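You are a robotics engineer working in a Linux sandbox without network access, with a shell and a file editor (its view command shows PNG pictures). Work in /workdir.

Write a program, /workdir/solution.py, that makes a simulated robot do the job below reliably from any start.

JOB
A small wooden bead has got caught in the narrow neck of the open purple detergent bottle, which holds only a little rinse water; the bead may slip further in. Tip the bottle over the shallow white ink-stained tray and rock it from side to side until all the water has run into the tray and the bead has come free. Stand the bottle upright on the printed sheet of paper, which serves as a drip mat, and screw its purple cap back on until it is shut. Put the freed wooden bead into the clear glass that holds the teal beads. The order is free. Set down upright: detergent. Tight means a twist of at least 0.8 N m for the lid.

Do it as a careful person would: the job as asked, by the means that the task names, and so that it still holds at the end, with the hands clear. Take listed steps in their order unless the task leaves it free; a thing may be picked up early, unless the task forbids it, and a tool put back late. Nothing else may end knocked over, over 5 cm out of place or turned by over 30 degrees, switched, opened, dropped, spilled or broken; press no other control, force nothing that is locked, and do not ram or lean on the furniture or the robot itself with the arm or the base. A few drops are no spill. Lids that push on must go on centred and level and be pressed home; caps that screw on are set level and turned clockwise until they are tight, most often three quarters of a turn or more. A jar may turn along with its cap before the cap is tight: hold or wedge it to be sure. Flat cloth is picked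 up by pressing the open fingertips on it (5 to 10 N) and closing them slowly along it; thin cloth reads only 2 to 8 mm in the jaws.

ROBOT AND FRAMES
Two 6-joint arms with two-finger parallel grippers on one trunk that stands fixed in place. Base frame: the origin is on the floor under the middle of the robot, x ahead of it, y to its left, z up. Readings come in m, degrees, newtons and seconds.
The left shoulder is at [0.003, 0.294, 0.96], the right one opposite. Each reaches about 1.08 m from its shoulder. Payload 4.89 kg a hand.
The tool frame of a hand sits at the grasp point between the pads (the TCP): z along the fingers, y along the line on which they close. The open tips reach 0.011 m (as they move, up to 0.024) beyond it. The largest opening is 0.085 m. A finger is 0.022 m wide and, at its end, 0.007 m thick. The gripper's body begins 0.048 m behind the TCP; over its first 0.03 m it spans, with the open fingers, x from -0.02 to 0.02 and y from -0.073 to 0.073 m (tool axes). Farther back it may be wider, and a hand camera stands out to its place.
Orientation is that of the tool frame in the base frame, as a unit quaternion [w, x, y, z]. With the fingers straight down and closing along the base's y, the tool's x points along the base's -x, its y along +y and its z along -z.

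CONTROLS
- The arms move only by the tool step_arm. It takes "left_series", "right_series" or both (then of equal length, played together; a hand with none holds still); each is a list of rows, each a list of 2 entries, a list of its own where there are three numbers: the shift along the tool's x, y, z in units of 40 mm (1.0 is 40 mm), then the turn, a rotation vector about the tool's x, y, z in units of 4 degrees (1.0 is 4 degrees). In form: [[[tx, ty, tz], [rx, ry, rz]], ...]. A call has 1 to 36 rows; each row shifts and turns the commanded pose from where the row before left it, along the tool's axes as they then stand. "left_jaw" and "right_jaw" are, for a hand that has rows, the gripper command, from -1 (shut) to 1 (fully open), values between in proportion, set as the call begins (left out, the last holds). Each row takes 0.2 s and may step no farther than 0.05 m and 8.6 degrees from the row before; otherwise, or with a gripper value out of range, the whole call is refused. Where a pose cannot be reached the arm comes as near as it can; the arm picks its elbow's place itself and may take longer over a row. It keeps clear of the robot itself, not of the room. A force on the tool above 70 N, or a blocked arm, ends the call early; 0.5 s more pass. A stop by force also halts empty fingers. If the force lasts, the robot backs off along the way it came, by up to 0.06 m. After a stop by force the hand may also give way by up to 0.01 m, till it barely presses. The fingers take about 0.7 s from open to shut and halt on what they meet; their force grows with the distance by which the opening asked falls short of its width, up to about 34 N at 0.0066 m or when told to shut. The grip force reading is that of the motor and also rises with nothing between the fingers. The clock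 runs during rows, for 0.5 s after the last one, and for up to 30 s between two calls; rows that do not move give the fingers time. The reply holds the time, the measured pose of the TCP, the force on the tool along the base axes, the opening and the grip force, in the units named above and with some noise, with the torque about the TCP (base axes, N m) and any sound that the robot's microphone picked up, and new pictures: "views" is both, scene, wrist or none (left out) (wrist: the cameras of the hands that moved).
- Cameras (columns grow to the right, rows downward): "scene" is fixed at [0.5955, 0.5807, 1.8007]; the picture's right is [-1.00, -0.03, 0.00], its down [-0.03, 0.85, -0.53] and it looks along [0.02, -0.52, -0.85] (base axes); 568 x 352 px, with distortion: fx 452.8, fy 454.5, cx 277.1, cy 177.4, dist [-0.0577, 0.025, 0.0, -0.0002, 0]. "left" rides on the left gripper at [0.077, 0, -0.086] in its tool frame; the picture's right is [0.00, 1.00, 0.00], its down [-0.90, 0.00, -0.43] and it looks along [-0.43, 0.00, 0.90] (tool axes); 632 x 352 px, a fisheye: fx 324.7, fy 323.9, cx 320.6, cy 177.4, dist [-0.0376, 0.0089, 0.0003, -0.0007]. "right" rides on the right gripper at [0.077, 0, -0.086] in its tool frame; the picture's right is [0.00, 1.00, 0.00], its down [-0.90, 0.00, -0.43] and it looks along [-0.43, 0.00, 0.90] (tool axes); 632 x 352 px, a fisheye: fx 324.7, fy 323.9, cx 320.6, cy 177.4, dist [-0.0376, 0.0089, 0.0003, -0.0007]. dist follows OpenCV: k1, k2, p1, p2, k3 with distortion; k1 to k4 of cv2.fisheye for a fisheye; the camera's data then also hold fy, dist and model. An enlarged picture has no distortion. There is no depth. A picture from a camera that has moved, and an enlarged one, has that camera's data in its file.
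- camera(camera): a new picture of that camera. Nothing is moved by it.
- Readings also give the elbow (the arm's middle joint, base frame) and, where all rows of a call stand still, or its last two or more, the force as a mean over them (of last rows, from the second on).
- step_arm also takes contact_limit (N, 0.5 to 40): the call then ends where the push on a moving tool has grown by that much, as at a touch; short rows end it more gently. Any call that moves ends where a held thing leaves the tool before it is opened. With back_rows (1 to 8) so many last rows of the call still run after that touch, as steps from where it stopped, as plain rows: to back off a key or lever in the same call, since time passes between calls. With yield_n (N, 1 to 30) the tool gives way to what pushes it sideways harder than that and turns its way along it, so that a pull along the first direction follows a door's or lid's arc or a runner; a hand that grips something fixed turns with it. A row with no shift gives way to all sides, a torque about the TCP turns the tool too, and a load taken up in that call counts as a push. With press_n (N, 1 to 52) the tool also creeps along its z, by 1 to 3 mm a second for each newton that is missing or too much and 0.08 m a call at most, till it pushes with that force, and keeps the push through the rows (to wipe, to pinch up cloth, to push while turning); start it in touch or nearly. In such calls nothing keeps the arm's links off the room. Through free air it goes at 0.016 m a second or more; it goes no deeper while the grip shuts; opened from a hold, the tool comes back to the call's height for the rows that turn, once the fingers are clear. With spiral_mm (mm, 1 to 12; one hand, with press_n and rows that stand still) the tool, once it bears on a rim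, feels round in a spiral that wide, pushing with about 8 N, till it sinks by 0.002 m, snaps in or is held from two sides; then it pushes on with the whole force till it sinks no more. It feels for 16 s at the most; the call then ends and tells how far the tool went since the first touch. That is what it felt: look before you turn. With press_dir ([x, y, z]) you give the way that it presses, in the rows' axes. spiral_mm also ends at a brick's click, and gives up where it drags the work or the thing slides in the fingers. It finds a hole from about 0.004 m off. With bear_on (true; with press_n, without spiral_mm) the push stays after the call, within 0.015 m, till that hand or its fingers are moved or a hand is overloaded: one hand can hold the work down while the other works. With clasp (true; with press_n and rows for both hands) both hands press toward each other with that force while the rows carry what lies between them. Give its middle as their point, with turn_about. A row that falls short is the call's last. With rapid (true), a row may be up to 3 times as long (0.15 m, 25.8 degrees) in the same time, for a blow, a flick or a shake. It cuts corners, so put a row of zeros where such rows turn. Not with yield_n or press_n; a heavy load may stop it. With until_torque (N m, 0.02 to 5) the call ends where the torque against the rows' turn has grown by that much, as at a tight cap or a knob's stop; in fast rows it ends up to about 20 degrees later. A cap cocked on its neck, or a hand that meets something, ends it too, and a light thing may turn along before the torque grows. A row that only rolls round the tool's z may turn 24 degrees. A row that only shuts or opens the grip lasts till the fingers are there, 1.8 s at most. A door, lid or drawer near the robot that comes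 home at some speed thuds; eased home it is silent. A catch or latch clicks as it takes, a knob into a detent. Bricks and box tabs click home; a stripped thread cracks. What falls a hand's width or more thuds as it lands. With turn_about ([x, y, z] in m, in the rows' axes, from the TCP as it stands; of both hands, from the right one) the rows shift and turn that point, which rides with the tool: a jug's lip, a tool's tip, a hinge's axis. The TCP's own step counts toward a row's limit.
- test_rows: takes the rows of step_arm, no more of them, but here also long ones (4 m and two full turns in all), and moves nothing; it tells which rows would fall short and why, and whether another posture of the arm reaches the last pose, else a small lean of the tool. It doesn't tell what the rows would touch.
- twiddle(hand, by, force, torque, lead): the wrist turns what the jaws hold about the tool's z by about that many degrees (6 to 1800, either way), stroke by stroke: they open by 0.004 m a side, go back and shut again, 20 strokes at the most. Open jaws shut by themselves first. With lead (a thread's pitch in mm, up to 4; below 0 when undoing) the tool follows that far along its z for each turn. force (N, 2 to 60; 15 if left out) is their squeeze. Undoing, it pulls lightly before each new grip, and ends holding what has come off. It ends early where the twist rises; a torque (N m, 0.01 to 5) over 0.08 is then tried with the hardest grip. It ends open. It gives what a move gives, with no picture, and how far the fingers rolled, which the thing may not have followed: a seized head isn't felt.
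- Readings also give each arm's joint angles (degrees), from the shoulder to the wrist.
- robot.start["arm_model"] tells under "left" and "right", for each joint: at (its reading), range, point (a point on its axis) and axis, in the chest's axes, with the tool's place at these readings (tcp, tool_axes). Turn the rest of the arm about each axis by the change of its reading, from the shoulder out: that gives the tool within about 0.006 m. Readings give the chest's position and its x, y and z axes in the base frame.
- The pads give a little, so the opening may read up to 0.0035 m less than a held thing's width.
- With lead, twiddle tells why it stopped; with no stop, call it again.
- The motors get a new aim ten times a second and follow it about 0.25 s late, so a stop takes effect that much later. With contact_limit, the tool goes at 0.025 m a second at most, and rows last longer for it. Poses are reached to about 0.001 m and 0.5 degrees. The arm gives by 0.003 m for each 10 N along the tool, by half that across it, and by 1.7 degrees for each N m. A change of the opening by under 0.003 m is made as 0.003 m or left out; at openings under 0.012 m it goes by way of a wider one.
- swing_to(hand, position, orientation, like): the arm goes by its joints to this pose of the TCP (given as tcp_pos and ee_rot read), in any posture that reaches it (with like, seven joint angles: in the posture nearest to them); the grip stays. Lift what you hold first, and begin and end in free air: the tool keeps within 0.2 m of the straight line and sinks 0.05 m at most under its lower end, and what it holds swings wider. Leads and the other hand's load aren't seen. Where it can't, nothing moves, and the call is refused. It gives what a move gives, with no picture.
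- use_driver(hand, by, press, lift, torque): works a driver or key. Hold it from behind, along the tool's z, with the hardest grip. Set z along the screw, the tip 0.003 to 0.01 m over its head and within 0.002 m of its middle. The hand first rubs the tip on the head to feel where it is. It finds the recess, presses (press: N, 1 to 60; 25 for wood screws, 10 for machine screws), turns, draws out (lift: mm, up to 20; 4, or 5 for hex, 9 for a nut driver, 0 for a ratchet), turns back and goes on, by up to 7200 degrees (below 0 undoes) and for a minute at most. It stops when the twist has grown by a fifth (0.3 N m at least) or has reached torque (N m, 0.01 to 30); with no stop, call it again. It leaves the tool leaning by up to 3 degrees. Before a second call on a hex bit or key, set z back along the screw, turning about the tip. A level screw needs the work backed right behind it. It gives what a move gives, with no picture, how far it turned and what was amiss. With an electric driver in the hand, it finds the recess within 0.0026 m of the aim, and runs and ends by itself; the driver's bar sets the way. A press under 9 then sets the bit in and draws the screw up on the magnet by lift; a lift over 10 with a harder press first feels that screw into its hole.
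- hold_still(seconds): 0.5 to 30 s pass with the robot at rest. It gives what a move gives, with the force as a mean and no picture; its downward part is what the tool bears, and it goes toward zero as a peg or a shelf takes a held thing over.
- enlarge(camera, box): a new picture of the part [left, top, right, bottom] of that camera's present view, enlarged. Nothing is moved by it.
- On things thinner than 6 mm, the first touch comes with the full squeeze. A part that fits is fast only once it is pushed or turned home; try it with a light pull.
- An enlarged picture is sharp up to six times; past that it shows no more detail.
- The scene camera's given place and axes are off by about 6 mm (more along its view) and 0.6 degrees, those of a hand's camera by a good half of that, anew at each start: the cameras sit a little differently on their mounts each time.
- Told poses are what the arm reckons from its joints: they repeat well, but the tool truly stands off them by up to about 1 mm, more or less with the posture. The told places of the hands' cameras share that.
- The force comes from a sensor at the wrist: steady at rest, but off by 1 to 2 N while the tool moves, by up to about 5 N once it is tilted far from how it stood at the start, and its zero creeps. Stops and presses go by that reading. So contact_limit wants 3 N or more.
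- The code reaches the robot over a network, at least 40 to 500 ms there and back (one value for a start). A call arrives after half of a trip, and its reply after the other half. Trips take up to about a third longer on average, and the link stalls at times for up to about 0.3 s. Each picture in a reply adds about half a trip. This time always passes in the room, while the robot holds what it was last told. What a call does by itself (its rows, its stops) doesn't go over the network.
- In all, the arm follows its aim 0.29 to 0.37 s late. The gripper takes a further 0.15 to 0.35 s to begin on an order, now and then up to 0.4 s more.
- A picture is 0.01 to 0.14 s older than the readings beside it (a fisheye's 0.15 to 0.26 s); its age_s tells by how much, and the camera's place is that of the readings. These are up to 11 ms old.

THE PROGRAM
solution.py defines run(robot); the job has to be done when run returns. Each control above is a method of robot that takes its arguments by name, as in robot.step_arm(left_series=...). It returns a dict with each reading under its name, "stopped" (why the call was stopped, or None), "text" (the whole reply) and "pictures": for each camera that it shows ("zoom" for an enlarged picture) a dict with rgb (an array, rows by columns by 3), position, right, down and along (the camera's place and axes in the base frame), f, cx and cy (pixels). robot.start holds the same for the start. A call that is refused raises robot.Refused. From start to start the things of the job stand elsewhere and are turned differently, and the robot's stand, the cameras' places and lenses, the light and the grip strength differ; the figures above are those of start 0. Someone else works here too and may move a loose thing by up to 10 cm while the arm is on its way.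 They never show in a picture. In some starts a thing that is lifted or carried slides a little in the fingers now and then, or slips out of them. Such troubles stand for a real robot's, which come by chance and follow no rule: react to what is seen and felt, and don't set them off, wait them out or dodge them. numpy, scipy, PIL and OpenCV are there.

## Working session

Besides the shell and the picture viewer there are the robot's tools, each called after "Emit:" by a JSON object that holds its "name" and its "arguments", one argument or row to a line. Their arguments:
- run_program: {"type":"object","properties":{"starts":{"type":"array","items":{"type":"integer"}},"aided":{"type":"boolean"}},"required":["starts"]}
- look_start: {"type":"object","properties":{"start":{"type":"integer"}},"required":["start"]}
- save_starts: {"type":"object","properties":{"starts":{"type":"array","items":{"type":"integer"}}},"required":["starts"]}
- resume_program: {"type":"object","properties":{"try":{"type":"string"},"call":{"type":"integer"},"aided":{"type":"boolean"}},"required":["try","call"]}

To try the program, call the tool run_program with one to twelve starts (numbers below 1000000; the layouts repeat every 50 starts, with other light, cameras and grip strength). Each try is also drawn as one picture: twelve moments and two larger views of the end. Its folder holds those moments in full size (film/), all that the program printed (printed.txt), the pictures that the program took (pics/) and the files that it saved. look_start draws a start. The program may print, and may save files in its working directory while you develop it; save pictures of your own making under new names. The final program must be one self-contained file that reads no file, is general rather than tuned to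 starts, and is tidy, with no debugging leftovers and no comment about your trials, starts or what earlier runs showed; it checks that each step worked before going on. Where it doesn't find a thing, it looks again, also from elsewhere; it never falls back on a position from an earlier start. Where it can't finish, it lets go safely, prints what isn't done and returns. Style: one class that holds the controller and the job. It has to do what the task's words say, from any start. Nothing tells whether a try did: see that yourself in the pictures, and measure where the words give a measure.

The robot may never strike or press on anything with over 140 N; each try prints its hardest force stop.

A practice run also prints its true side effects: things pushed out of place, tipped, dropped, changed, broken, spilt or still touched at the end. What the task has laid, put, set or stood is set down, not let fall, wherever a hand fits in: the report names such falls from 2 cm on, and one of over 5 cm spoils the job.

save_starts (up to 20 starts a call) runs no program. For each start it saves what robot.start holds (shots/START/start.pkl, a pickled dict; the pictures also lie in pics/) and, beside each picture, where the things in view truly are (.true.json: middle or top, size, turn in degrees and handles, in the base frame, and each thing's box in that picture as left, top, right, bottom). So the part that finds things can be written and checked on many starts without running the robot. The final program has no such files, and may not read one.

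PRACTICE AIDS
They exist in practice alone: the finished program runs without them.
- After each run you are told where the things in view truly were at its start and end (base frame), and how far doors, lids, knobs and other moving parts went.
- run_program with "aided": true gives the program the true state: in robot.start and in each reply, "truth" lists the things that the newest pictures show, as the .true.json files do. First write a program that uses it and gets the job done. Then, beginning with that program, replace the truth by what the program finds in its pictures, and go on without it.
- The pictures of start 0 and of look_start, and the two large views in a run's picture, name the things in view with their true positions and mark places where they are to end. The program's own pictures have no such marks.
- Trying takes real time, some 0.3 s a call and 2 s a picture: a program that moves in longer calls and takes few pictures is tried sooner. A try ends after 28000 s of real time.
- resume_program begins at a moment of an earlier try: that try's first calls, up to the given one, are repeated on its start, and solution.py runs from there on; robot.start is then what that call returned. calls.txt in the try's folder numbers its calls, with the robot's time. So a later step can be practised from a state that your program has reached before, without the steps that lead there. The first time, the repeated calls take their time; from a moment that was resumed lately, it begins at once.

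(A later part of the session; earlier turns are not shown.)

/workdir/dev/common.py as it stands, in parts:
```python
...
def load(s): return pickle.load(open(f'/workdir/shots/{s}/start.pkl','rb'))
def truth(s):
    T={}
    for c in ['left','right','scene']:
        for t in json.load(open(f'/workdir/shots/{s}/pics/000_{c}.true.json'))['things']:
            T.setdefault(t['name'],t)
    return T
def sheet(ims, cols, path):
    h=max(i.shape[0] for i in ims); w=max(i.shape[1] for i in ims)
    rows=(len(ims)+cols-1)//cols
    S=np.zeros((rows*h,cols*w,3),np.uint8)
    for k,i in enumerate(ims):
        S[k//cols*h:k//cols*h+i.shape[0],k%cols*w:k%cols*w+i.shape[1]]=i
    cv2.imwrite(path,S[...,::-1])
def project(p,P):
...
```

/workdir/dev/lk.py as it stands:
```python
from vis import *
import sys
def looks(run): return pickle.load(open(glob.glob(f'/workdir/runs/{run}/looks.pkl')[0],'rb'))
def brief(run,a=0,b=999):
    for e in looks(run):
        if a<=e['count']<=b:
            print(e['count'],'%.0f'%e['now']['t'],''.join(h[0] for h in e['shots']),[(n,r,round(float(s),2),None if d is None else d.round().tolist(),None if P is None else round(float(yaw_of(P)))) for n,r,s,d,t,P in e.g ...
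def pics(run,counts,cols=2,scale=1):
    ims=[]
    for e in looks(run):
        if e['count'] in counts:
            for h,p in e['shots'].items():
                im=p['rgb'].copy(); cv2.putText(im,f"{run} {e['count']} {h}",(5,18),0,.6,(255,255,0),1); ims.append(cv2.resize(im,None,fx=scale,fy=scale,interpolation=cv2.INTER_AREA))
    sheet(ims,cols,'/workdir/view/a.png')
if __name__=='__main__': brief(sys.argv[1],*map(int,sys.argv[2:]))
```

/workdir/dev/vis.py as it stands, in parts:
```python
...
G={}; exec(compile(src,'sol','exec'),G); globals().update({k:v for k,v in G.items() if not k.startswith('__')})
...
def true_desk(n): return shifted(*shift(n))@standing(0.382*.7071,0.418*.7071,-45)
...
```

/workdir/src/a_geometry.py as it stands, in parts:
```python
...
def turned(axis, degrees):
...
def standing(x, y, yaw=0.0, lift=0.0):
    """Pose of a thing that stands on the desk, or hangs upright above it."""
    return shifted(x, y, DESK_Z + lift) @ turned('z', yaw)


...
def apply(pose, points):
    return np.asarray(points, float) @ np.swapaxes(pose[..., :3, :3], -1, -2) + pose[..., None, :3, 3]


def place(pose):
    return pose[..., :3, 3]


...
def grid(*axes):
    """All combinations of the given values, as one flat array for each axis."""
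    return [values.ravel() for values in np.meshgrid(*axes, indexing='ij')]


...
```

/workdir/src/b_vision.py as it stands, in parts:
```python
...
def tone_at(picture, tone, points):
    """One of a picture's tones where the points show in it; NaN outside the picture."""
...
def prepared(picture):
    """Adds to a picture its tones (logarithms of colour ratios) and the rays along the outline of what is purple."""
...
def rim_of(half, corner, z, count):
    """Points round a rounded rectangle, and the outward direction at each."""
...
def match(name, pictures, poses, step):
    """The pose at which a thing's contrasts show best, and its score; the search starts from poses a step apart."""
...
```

View /workdir/view/a.png

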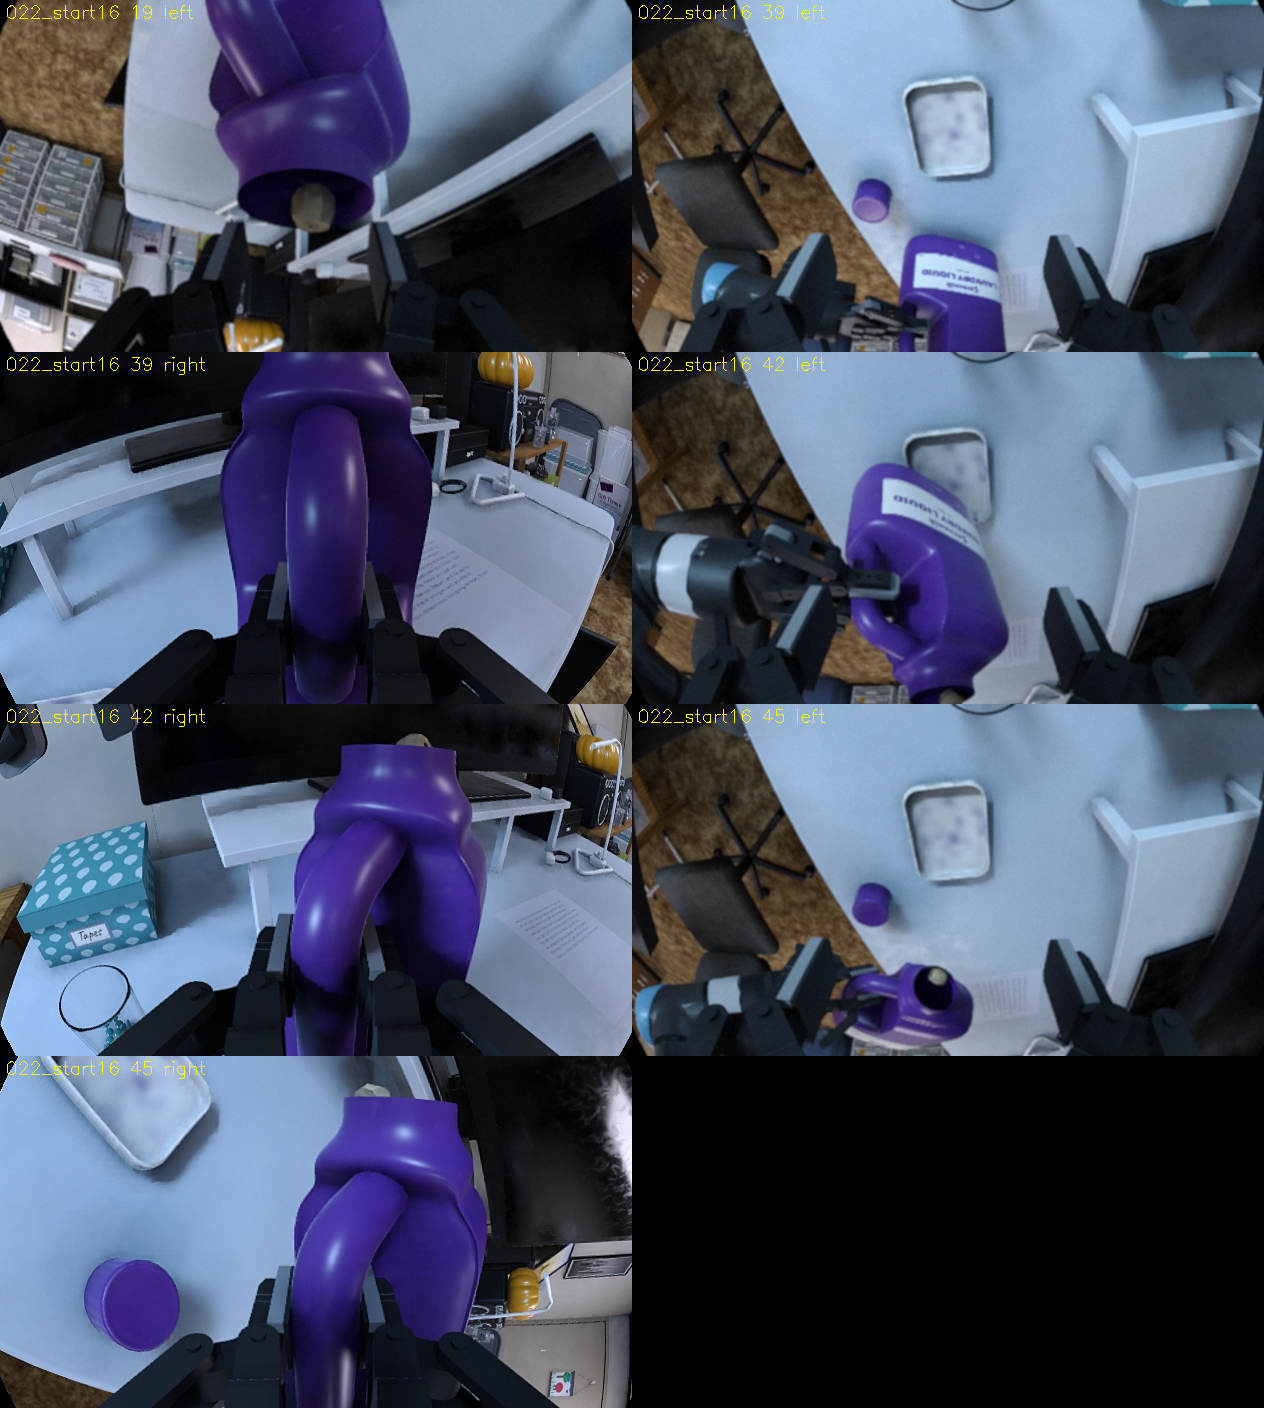

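```bash
cd /workdir && ls runs | tr '\n' ' '; for r in runs/022_*; do echo "== $r"; grep -E "MOVED (bottle|cap|bead) (left|right)|held thing|thud" $r/printed.txt | head -5 | cut -c1-140; done
```

```text
003_start5 004_start5 005_start5 006_start5 007_start5 008_start5 009_start5 010_start5 011_start5 012_start0 013_start5 014_start15 015_start0 016_start0 017_start0 018_start18 018_start21 018_start3 018_start7 019_start1 019_start10 019_start11 019_start12 019_start13 019_start14 019_start15 019_start2 019_start4 019_start6 019_start8 019_start9 020_start16 020_start17 020_start19 020_start20 020_start22 020_start23 020_start24 020_start25 020_start26 020_start27 020_start28 020_start29 021_start30 021_start31 021_start32 021_start33 021_start34 021_start35 021_start36 021_start37 021_start38 021_start39 021_start50 021_start55 022_start11 022_start14 022_start16 022_start17 022_start19 022_start20 022_start21 022_start22 022_start23 022_start27 022_start39 022_start7 == runs/022_start11
[111 296s] MOVED bottle right [-1.  7. -3.] tilt 0
[113 298s] MOVED bottle right [-1.  5. -3.] tilt 1
[115 300s] MOVED bottle right [-1.  4. -3.] tilt 1
[117 302s] MOVED bottle right [-1.  6. -5.] tilt 2
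[119 305s] MOVED bottle right [-0.  5. -6.] tilt 3
== runs/022_start14
[117 296s] MOVED bottle right [-1.  6. -3.] tilt 1
[119 299s] MOVED bottle right [-0.  4. -2.] tilt 1
[121 301s] MOVED bottle right [-0.  5. -2.] tilt 1
[123 303s] MOVED bottle right [-1.  4. -4.] tilt 1
[125 305s] MOVED bottle right [-0.  4. -3.] tilt 1
== runs/022_start16
[17 48s] MOVED bottle left [ 9. -2. 14.] tilt 0
[40 109s] MOVED bottle right [-27.  34. -12.] tilt 9
[58 181s] MOVED bottle right [7. 6. 1.] tilt 1
[135 356s] MOVED bottle right [-1.  5. -2.] tilt 1
[138 360s] MOVED bottle right [-1.  5. -3.] tilt 1
== runs/022_start17
[35 95s] MOVED bottle right [ 1. -5.  1.] tilt 136
[86 251s] MOVED bottle right [-0.  4. -2.] tilt 0
[88 253s] MOVED bottle right [-0.  5. -1.] tilt 0
[90 255s] MOVED bottle right [-0.  5. -3.] tilt 0
[92 258s] MOVED bottle right [-1.  4. -2.] tilt 0
== runs/022_start19
[44 112s] MOVED bottle right [-3. -4. -0.] tilt 71
[59 170s] MOVED bottle right [-7. -2. -4.] tilt 5
[165 374s] MOVED bottle right [-1.  4. -2.] tilt 1
[167 376s] MOVED bottle right [-1.  6. -1.] tilt 2
[169 378s] MOVED bottle right [ 0.  5. -3.] tilt 2
== runs/022_start20
[134 321s] MOVED bottle right [-0.  6. -2.] tilt 1
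[135 322s] MOVED bottle right [-0.  4. -2.] tilt 1
[137 324s] MOVED bottle right [-1.  5. -3.] tilt 2
[139 326s] MOVED bottle right [ 1.  5. -2.] tilt 2
[141 328s] MOVED bottle right [-1.  5. -3.] tilt 2
== runs/022_start21
[17 53s] MOVED bottle left [16. -1. 14.] tilt 2
[47 133s] MOVED bottle right [ 3. -4. -0.] tilt 111
[99 293s] MOVED bottle right [-0.  4. -2.] tilt 0
[102 297s] MOVED bottle right [-0.  5. -2.] tilt 0
[104 300s] MOVED bottle right [-0.  6. -2.] tilt 1
== runs/022_start22
[94 236s] MOVED bottle right [-1.  4. -2.] tilt 0
[97 239s] MOVED bottle right [-0.  5. -2.] tilt 1
[102 247s] TEXT ['stopped in row 10 (left hand): the held thing left the tool; the commanded pose is now the measured one']
[102 247s] MOVED bottle right [ 2.  7. -6.] tilt 5
[102 247s] MOVED cap left [-19.   3.  -2.] tilt 5
== runs/022_start23
[99 262s] MOVED bottle right [ 0.  4. -1.] tilt 0
[101 265s] MOVED bottle right [-1.  4. -2.] tilt 1
[103 267s] MOVED bottle right [-1.  5. -1.] tilt 1
[105 269s] MOVED bottle right [-0.  4. -2.] tilt 1
[107 271s] MOVED bottle right [-1.  4. -2.] tilt 1
== runs/022_start27
[47 123s] MOVED bottle right [11.  8. -0.] tilt 85
[48 129s] MOVED bottle right [ 3.  3. -1.] tilt 103
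[138 336s] MOVED bottle right [-0.  6. -1.] tilt 0
[140 339s] MOVED bottle right [-0.  5. -3.] tilt 0
[142 341s] MOVED bottle right [-0.  4. -2.] tilt 0
== runs/022_start39
[19 58s] MOVED bottle left [ 4. -0.  5.] tilt 1
[54 147s] MOVED bottle right [ 1. -4. -1.] tilt 137
[55 154s] MOVED bottle right [ 4. -3.  0.] tilt 161
== runs/022_start7
[47 130s] TEXT ['heard: thud']
[134 348s] MOVED bottle right [-0.  5. -2.] tilt 0
[136 350s] MOVED bottle right [-1.  5. -3.] tilt 1
[138 352s] MOVED bottle right [-1.  4. -3.] tilt 1
[140 354s] MOVED bottle right [-0.  4. -2.] tilt 1
```

```bash
cd /workdir && for r in runs/019_* runs/020_* runs/021_*; do n=$(grep -ciE "slid|slip|moved|trouble|not done" $r/printed.txt); [ $n -gt 0 ] && { echo "== $r"; grep -iE "slid|slip|moved|trouble|not done" $r/printed.txt | head -4 | cut -c1-150; }; done; head -c 600 runs/020_start16/printed.txt; ls dev/src_aided_backup; grep -n "def tighten_cap" -A16 dev/src_aided_backup/e_job.py
```

```text
== runs/019_start1
  MOVED 33 86 bottle right [-0.009  0.001  0.065] [-0.008 -0.004  0.066] tilt 112
  MOVED 41 120 bottle right [-0.008 -0.004  0.066] [-0.004 -0.009  0.064] tilt 83
  MOVED 42 126 bottle right [-0.004 -0.009  0.064] [-0.009 -0.009  0.064] tilt 1
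  MOVED 45 131 bottle right [-0.009 -0.009  0.064] [-0.013 -0.009  0.063] tilt 3
== runs/019_start10
  MOVED 112 329 bead left [0.005 0.    0.018] [ 0.022 -0.     0.048] tilt 91
== runs/019_start11
  MOVED 78 245 bottle right [-0.011 -0.     0.065] [-0.01  -0.003  0.062] tilt 0
  MOVED 137 364 tray None [0.523 0.19  0.748] [0.525 0.187 0.748] tilt 0
== runs/019_start12
  MOVED 30 83 bottle right [-0.009 -0.     0.065] [-0.014 -0.     0.063] tilt 3
  MOVED 44 138 bottle right [-0.014 -0.     0.063] [-0.016  0.003  0.063] tilt 5
  MOVED 49 150 bottle right [-0.016  0.003  0.063] [-0.021  0.005  0.055] tilt 0
  MOVED 93 253 bottle right [-0.011  0.009  0.06 ] [-0.015  0.006  0.061] tilt 3
== runs/019_start13
  MOVED 30 91 bottle right [-0.011 -0.001  0.066] [-0.009  0.001  0.064] tilt 71
  MOVED 39 119 bottle right [-0.009  0.001  0.064] [-0.011  0.004  0.065] tilt 164
  MOVED 42 134 bottle right [-0.011  0.004  0.065] [-0.008  0.002  0.064] tilt 83
  MOVED 43 140 bottle right [-0.008  0.002  0.064] [-0.011 -0.001  0.064] tilt 0
== runs/019_start14
  MOVED 47 146 bottle right [-0.011  0.     0.066] [-0.015  0.002  0.062] tilt 0
== runs/019_start15
  MOVED 117 333 bead left [ 0.005 -0.     0.018] [ 0.019 -0.006  0.047] tilt 20
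== runs/019_start2
  MOVED 115 316 bead left [0.005 0.001 0.018] [0.008 0.002 0.048] tilt 153
== runs/019_start4
  MOVED 81 206 cap left [-0.    -0.001  0.012] [-0.001  0.002  0.013] tilt 0
  MOVED 113 278 bead left [0.    0.001 0.016] [-0.002  0.008  0.046] tilt 112
== runs/019_start6
  MOVED 81 225 cap left [ 0.    -0.001  0.012] [-0.002  0.001  0.012] tilt 0
  MOVED 113 299 bead left [ 0.005 -0.001  0.019] [-0.008  0.005  0.049] tilt 70
== runs/019_start8
  MOVED 72 216 cap left [ 0.001 -0.     0.012] [-0.004  0.003  0.012] tilt 0
  MOVED 104 288 bead left [-0.    -0.001  0.018] [ 0.007 -0.007  0.049] tilt 30
== runs/019_start9
  MOVED 84 256 cap left [ 0.    -0.001  0.012] [-0.002  0.003  0.012] tilt 0
  MOVED 115 329 bead left [0.005 0.001 0.018] [-0.004  0.002  0.047] tilt 112
a_geometry.py
aided.sh
b_vision.py
c_control.py
d_aided.py
e_job.py
```

```bash
cd /workdir && grep -n "until_torque" -B10 -A14 dev/src_aided_backup/e_job.py; for r in runs/020_* runs/021_*; do echo "$r $(wc -c < $r/printed.txt) $(wc -l < $r/calls.txt)"; done | tr '\n' ';'; sed -n 105,150p runs/022_start22/calls.txt | tr '\n' ';'; cat runs/022_start22/printed.txt | head -20 | cut -c1-170
```

```text
222-    def screw_cap(self):
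223-        self.go_to_any('left', self.over_neck(SPOUT_Z + 0.025, 165)[None])
224-        self.find('bottle', 'left')
225-        self.move('left', [self.over_neck(SPOUT_Z + 0.006, 165)], 0.2)
226-        self.touch_down('left', 0.05)
227-        if place(self.held_pose('left'))[2] - DESK_Z > RIM_Z + 0.01:
228-            self.play('left', [STILL] * 10, press_n=8, spiral_mm=7)
229-        print('cap seat', place(self.held_pose('left'))[2] - DESK_Z, self.now['left_force'], self.now['right_force'])
230-        for _ in range(4):
231-            count = int((self.joints('left')[5] + 165) / 10)
232:            stopped = self.play('left', [[[0, 0, 0], [0, 0, 2.5]]] * count, press_n=8, until_torque=0.3) if count else None
233-            while stopped and self.joints('left')[5] > -168 and self.now['left_moment'][2] < 1.0:
234-                self.play('left', [[[0, 0, 0], [0, 0, 0.75]], STILL])
235-            if self.now['left_moment'][2] >= 1.0:
236-                print('tight', self.joints('left')[5], self.now['left_moment'][2])
237-                self.let_go('left', standoff=0.06)
238-                del self.at['cap']
239-                return
240-            self.set_jaws('left', OPEN)
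241-            self.move('left', self.tool('left') @ turned('z', np.linspace(0, -180, 13)))
242-            self.set_jaws('left', 0)
243-        raise RuntimeError('the cap did not get tight')
244-
245-    # ------------------------------------------------------------ the paper
246-
runs/020_start16 0 5;runs/020_start17 0 5;runs/020_start19 0 5;runs/020_start20 0 5;runs/020_start22 0 5;runs/020_start23 0 5;runs/020_start24 0 5;runs/020_start25 0 5;runs/020_start26 0 5;runs/020_start27 0 5;runs/020_start28 0 5;runs/020_start29 0 5;runs/021_start30 0 5;runs/021_start31 0 5;runs/021_start32 0 5;runs/021_start33 0 5;runs/021_start34 0 5;runs/021_start35 0 5;runs/021_start36 0 5;runs/021_start37 0 5;runs/021_start38 0 5;runs/021_start39 0 5;runs/021_start50 0 5;runs/021_start55 0 5;105 253.9 s step_arm;106 256.6 s step_arm;107 262.9 s step_arm;108 269.6 s step_arm;109 275.4 s step_arm;110 275.5 s camera;111 277.7 s step_arm;112 280.1 s step_arm;113 286.2 s step_arm;114 286.3 s camera;115 289.0 s step_arm;116 291.6 s step_arm;117 293.9 s step_arm;118 295.8 s step_arm;119 301.3 s step_arm;120 301.3 s camera;121 302.8 s step_arm;122 305.8 s step_arm;123 308.1 s step_arm;124 310.8 s step_arm;125 317.2 s step_arm;126 317.2 s camera;127 319.7 s step_arm;128 325.4 s step_arm;129 325.5 s camera;130 325.6 s camera;131 329.4 s step_arm;132 332.0 s step_arm;133 334.5 s step_arm;134 334.5 s camera;135 334.7 s camera;136 337.1 s step_arm;137 338.8 s step_arm;138 338.9 s camera;139 340.6 s step_arm;140 343.4 s step_arm;141 345.9 s step_arm;142 348.6 s step_arm;143 354.1 s step_arm;144 356.7 s step_arm;145 356.7 s camera;146 360.5 s step_arm;147 360.6 s camera;148 365.4 s step_arm;149 365.4 s camera;150 368.1 s step_arm;[4 6s] MISS paper 0.34
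[94 236s] MOVED bottle right [-1.  4. -2.] tilt 0
[97 239s] MOVED bottle right [-0.  5. -2.] tilt 1
[101 244s] tight False -167 0.37
[102 247s] TEXT ['stopped in row 10 (left hand): the held thing left the tool; the commanded pose is now the measured one']
[102 247s] MOVED bottle right [ 2.  7. -6.] tilt 5
[102 247s] MOVED cap left [-19.   3.  -2.] tilt 5
Trouble in screwing the cap on: the left arm was stopped (stopped in row 10 (left hand): the held thing left the tool; the commanded pose is now the measured one).
[105 254s] MOVED cap None [14. 13. -3.] tilt 0
[118 296s] MOVED cap None [ 1.  1. 19.] tilt 0
[119 301s] MOVED cap None [112. -83.   1.] tilt 0
[120 301s] GRIP left bottle  [-7. -1.  2.]
[121 303s] MOVED cap None [-3.  3. -2.] tilt 1
[122 306s] MOVED cap None [  1.   0. -18.] tilt 1
[123 308s] MOVED cap None [ 2. -4.  0.] tilt 0
[136 337s] MOVED cap None [ 0.  2. 19.] tilt 0
[137 339s] MOVED cap None [ 19. -30.   0.] tilt 0
[139 341s] MOVED cap None [ 9.  2. -3.] tilt 2
[140 343s] MOVED cap None [ -1.   0. -15.] tilt 1
[141 346s] MOVED cap None [-7. -3. -1.] tilt 0
```

```bash
cd /workdir/dev && cat > p1.py <<'E'
from lk import *
import glob
rows=[]
for run in sorted(glob.glob('/workdir/runs/022_*')):
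    run=run.split('/')[-1]
    for e in looks(run):
        for n,r,s,d,t,P in e.get('sightings',[]):
            if n=='paper' and r>0.01: print(run[9:],e['count'],r,round(float(s),2),None if d is None else d[:2].round().astype(int).tolist(),end=' | ')
    print()
e=looks('022_start19')[-1]; print(e['true']['bottle']); print(e['true']['paper'])
E
python3 p1.py; grep -E "MOVED (tray|glass|paper)|has_moved" ../runs/022_*/printed.txt | cut -c1-120 | head
```

```text
11 4 1.3 0.68 [-3, 2] | 11 129 0.13 0.63 [-1, 3] | 11 135 0.13 0.52 [-22, -15] | 11 142 0.13 0.53 [-3, 2] | 11 157 0.13 0.55 [-4, 1] | 11 161 0.13 0.54 [-3, 4] | 11 168 0.13 0.57 [-2, 3] | 
14 4 1.3 0.47 [-533, 456] | 
16 4 1.3 0.52 [3, 0] | 
17 4 1.3 0.55 [5, 4] | 17 118 0.13 0.59 [-1, 6] | 17 122 0.13 0.56 [-1, 4] | 17 129 0.13 0.62 [-3, 7] | 
19 4 1.3 0.63 [0, 4] | 19 193 0.13 0.62 [-2, 4] | 19 199 0.13 0.53 [-2, 5] | 19 206 0.13 0.54 [-3, 4] | 19 221 0.13 0.58 [1, -2] | 19 225 0.13 0.64 [0, -5] | 19 232 0.13 0.61 [-1, -4] | 
20 4 1.3 0.68 [-4, 10] | 20 161 0.13 0.64 [-3, -1] | 20 165 0.13 0.52 [-3, -1] | 20 172 0.13 0.62 [-3, -1] | 
21 4 1.3 0.71 [-1, 6] | 21 132 0.13 0.62 [1, 1] | 21 138 0.13 0.54 [0, 5] | 21 145 0.13 0.55 [-21, -10] | 21 160 0.13 0.55 [-22, -17] | 21 164 0.13 0.5 [-22, -55] | 21 171 0.13 0.58 [-1, 3] | 
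22 4 1.3 0.34 [-406, 800] | 
23 4 1.3 0.64 [0, 0] | 23 289 0.13 0.65 [-4, 2] | 23 294 0.13 0.67 [-4, 1] | 23 301 0.13 0.62 [-4, 4] | 
27 4 1.3 0.68 [-3, -1] | 27 315 0.13 0.61 [-1, -2] | 27 319 0.13 0.48 [-1, -2] | 27 326 0.13 0.64 [-1, -2] | 
39 4 1.3 0.69 [4, -1] | 
7 4 1.3 0.41 [-381, 615] | 7 166 1.3 0.71 [1, -3] | 7 168 0.13 0.7 [-4, 2] | 7 174 0.13 0.6 [3, 1] | 7 181 0.13 0.66 [2, 1] | 
{'name': 'laundry detergent', 'centre': [1.021, -0.23, 0.882], 'size': [0.165, 0.092, 0.283], 'yaw': -131.0, 'tilt': 0, 'foot_top_z': [0.74, 1.023], 'handles': [[0.977, -0.281, 0.903]]}
{'name': 'paper sheet', 'centre': [1.018, -0.228, 0.74], 'corners': [[1.194, -0.21, 0.74], [1.044, -0.054, 0.74], [0.843, -0.247, 0.74], [0.993, -0.403, 0.74]], 'top_z': 0.741, 'own_corners': [[0.843, -0.247, 0.74], [0.993, -0.403, 0.74], [1.194, -0.21, 0.74], [1.044, -0.054, 0.74]], 'lies_open': 1.0}
../runs/022_start11/printed.txt:[139 344s] MOVED paper None [  1. -11.   0.] tilt None
../runs/022_start17/printed.txt:[126 313s] MOVED paper None [ 6. -3.  0.] tilt None
../runs/022_start19/printed.txt:[203 437s] MOVED paper None [  9. -16.   0.] tilt None
../runs/022_start21/printed.txt:[142 373s] MOVED paper None [ 11. -12.   0.] tilt None
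../runs/022_start23/printed.txt:[298 704s] MOVED paper None [ 6. -9.  0.] tilt None
../runs/022_start27/printed.txt:[323 778s] MOVED paper None [ 5. -5.  0.] tilt None
```

```bash
cd /workdir/dev && cat > p2.py <<'E'
from lk import *
def orthoP(p,T,res=0.001,hx=0.19,hy=0.15):
    X,Y=np.meshgrid(np.arange(-hx,hx,res),np.arange(hy,-hy,-res))
    P=apply(T,np.stack([X,Y,0*X],-1).reshape(-1,3)).reshape(X.shape+(3,))
    uv=project(p,P).astype(np.float32)
    return cv2.remap(p['rgb'],uv[...,0],uv[...,1],cv2.INTER_LINEAR)
if __name__=='__main__':
    ims=[]
    for run,c,h in [('11',4,'right'),('11',129,'left'),('11',135,'left'),('21',132,'left'),('21',145,'left'),('21',164,'left'),('7',166,'left'),('23',289,'left'),('27',319,'left')]:
        e=[e for e in looks('022_start'+run) if e['count']==c][0]
        t=e['true']['paper']; cs=np.array(t['own_corners']); d=cs[3]-cs[0]
        T=standing(*t['centre'][:2],np.degrees(np.arctan2(d[1],d[0])))
        im=orthoP(e['shots'][h],T); cv2.putText(im,f'{run} {c}',(5,18),0,.6,(255,255,0),1); ims.append(im)
    sheet(ims,3,'/workdir/view/a.png')
E
python3 p2.py
```

```text
(no output)
```

View /workdir/view/a.png

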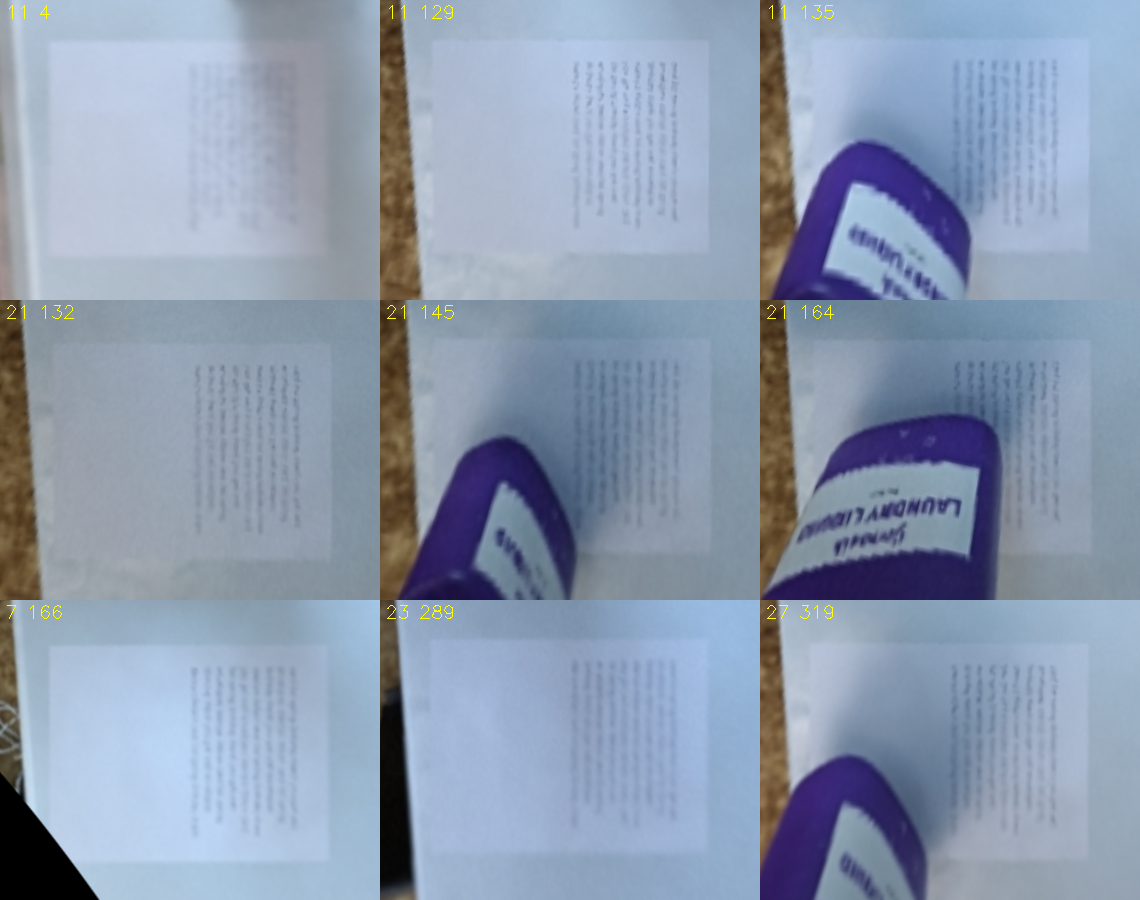

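```bash
cd /workdir/dev && cat data.py cache.py && cat > p3.py <<'E'
from lk import *
import time
def items():
    for run in sorted(glob.glob('/workdir/runs/022_*')):
        run=run.split('/')[-1]; n=int(run[9:]); L=looks(run)
        tp=truth(n)['paper sheet']
        for i,e in enumerate(L):
            has=any(s[0]=='paper' for s in e.get('sightings',[]))
            if has or i%9==3:
                t=e['true'].get('paper',tp); cs=np.array(t['own_corners']); d=cs[3]-cs[0]
                T=standing(*t['centre'][:2],np.degrees(np.arctan2(d[1],d[0])))
                yield n,e['count'],has,T,list(e['shots'].values())
D=list(items()); pickle.dump(D,open('paper.pkl','wb')); print(len(D),sum(d[2] for d in D))
E
python3 p3.py
```

```text
import pickle,glob,re,numpy as np,cv2
from common import *
def logs(pat='0*'):
    out=[]
    for f in sorted(glob.glob(f'/workdir/runs/{pat}/log.pkl')):
        run=f.split('/')[-2]; out.append((run,int(run.split('start')[1]),pickle.load(open(f,'rb'))))
    return out
def surveys():
    return [(r,n,l[0]) for r,n,l in logs() if r[:3] in('018','019','020','021')]
from vis import *
# corrected camera places for every logged picture
out=[]
for n,i,e,pics in entries("0[12]*"):
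    e=dict(e); e['shots']={c:dict(e['shots'][c],position=p['position']) for c,p in pics.items()}
    out.append((n,i,e))
pickle.dump(out,open('cache.pkl','wb'))
118 46
```

```bash
cd /workdir/dev && cat > p4.py <<'E'
from lk import *
import time
D=pickle.load(open('paper.pkl','rb'))
old=G['contrasts']
def prep(p):
    p=prepared(p); light=p['light']
    ink=cv2.GaussianBlur(cv2.morphologyEx(light,cv2.MORPH_BLACKHAT,np.ones((7,7),np.uint8)),(0,0),2.0)
    p['ink']=np.where(np.isnan(p['pink']),np.nan,ink); return p
def mk(full,wtext):
    def c(name,gap):
        pairs=old(name,gap)
        edge,outward=rim_of((0.054,0.08),0.005,0,24); edge=edge+(0.055,0.008,0)
        return pairs+[('ink',full,edge-(gap+.006)*outward,edge+(gap+.008)*outward)]*wtext
    return c
def search(n,pics,centre,reach,turns):
    step=.018; off=step*np.arange(-np.ceil(reach/step),np.ceil(reach/step)+1)
    poses=standing(*grid(centre[0]+off,centre[1]+off)); on=place(np.linalg.inv(true_desk(n))@poses)[:,:2]
    poses=poses[((on>.03)&(on<(1.15,.45))).all(1)]@turned('z',turns)[:,None]
    return match('paper',pics,poses.reshape(-1,4,4),step)
P=[(n,c,has,T,[prep(p) for p in pics]) for n,c,has,T,pics in D if has or c%2]
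for label,fn,turns in (('old',old,np.arange(0,180,9)),('ink.01',mk(.01,1),np.arange(0,360,9))):
    G['contrasts']=fn; good=[];bad=[]; t0=time.time()
    for n,c,has,T,pics in P:
        pose,s=search(n,pics,place(T),1.3 if c==4 or not has else .13,turns); d=np.linalg.norm(place(pose)-place(T))*1000
        (good if d<12 else bad).append((round(float(s),2),int(d),n,c,has))
    print(label,'%.0fs'%(time.time()-t0),'good',len(good),[g[0] for g in sorted(good)]); print('  bad',sorted(bad)[::-1][:8])
E
timeout 560 python3 p4.py
```

```text
old 40s good 53 [0.35, 0.38, 0.39, 0.45, 0.51, 0.51, 0.52, 0.53, 0.53, 0.53, 0.53, 0.54, 0.54, 0.54, 0.55, 0.55, 0.56, 0.57, 0.57, 0.58, 0.58, 0.59, 0.59, 0.59, 0.6, 0.6, 0.6, 0.6, 0.61, 0.61, 0.62, 0.62, 0.62, 0.62, 0.63, 0.63, 0.63, 0.64, 0.64, 0.65, 0.65, 0.66, 0.67, 0.67, 0.67, 0.68, 0.69, 0.69, 0.7, 0.71, 0.71, 0.71, 0.75]
  bad [(0.64, 26, 27, 385, False), (0.58, 18, 17, 118, True), (0.55, 32, 20, 109, False), (0.52, 26, 11, 135, True), (0.51, 59, 21, 164, True), (0.51, 28, 16, 81, False), (0.46, 686, 14, 4, True), (0.44, 652, 39, 53, False)]
ink.01 118s good 61 [0.44, 0.44, 0.53, 0.56, 0.56, 0.57, 0.57, 0.57, 0.58, 0.59, 0.6, 0.6, 0.6, 0.63, 0.63, 0.63, 0.63, 0.65, 0.65, 0.66, 0.67, 0.68, 0.68, 0.69, 0.69, 0.7, 0.7, 0.7, 0.71, 0.71, 0.71, 0.71, 0.72, 0.72, 0.73, 0.73, 0.74, 0.74, 0.74, 0.75, 0.75, 0.75, 0.76, 0.76, 0.77, 0.77, 0.77, 0.77, 0.77, 0.77, 0.78, 0.78, 0.78, 0.79, 0.79, 0.8, 0.8, 0.82, 0.82, 0.83, 0.85]
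  bad [(0.55, 717, 17, 189, False), (0.55, 702, 17, 4, True), (0.49, 675, 27, 51, False), (0.48, 750, 39, 53, False), (0.44, 624, 11, 225, False), (0.44, 571, 7, 4, True), (0.44, 495, 20, 81, False), (0.42, 545, 19, 51, False)]
```

```bash
cd /workdir/dev && cat > p5.py <<'E'
exec(open('p4.py').read().split("for label")[0])
def cs(name,pictures,poses,gap):
    s=np.array([[np.nan_to_num(np.tanh((tone_at(p,tone,apply(poses,more))-tone_at(p,tone,apply(poses,less)))/full)).mean(-1) for p in pictures] for tone,full,more,less in G['contrasts'](name,gap)])
    return s.min(0)
G['contrast_scores']=cs
for label,fn,turns in (('min ink.01',mk(.01,1),np.arange(0,360,9)),):
    G['contrasts']=fn; good=[];bad=[]; t0=time.time()
    for n,c,has,T,pics in P:
        pose,s=search(n,pics,place(T),1.3 if c==4 or not has else .13,turns); d=np.linalg.norm(place(pose)-place(T))*1000
        (good if d<12 else bad).append((round(float(s),2),int(d),n,c,has))
    print(label,'%.0fs'%(time.time()-t0),'good',len(good),[g[0] for g in sorted(good)]); print('  bad',sorted(bad)[::-1][:8]); print([g for g in sorted(good) if g[4]][:8])
E
timeout 560 python3 p5.py
```

```text
min ink.01 90s good 60 [0.26, 0.3, 0.35, 0.38, 0.39, 0.45, 0.47, 0.49, 0.51, 0.51, 0.52, 0.52, 0.53, 0.53, 0.53, 0.53, 0.54, 0.54, 0.54, 0.55, 0.55, 0.56, 0.56, 0.56, 0.57, 0.57, 0.57, 0.57, 0.58, 0.58, 0.59, 0.59, 0.59, 0.59, 0.59, 0.6, 0.6, 0.6, 0.61, 0.61, 0.61, 0.62, 0.62, 0.62, 0.63, 0.63, 0.63, 0.64, 0.64, 0.65, 0.65, 0.66, 0.67, 0.68, 0.68, 0.69, 0.7, 0.71, 0.71, 0.75]
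  bad [(0.56, 18, 17, 118, True), (0.36, 692, 17, 4, True), (0.34, 864, 22, 4, True), (0.32, 774, 27, 51, False), (0.3, 746, 19, 51, False), (0.29, 824, 27, 193, False), (0.29, 720, 22, 13, False), (0.29, 137, 11, 49, False)]
[(0.47, 3, 23, 4, True), (0.51, 2, 16, 4, True), (0.51, 4, 19, 199, True), (0.52, 2, 11, 135, True), (0.52, 2, 27, 319, True), (0.53, 2, 11, 142, True), (0.53, 2, 19, 206, True), (0.53, 4, 11, 157, True)]
```

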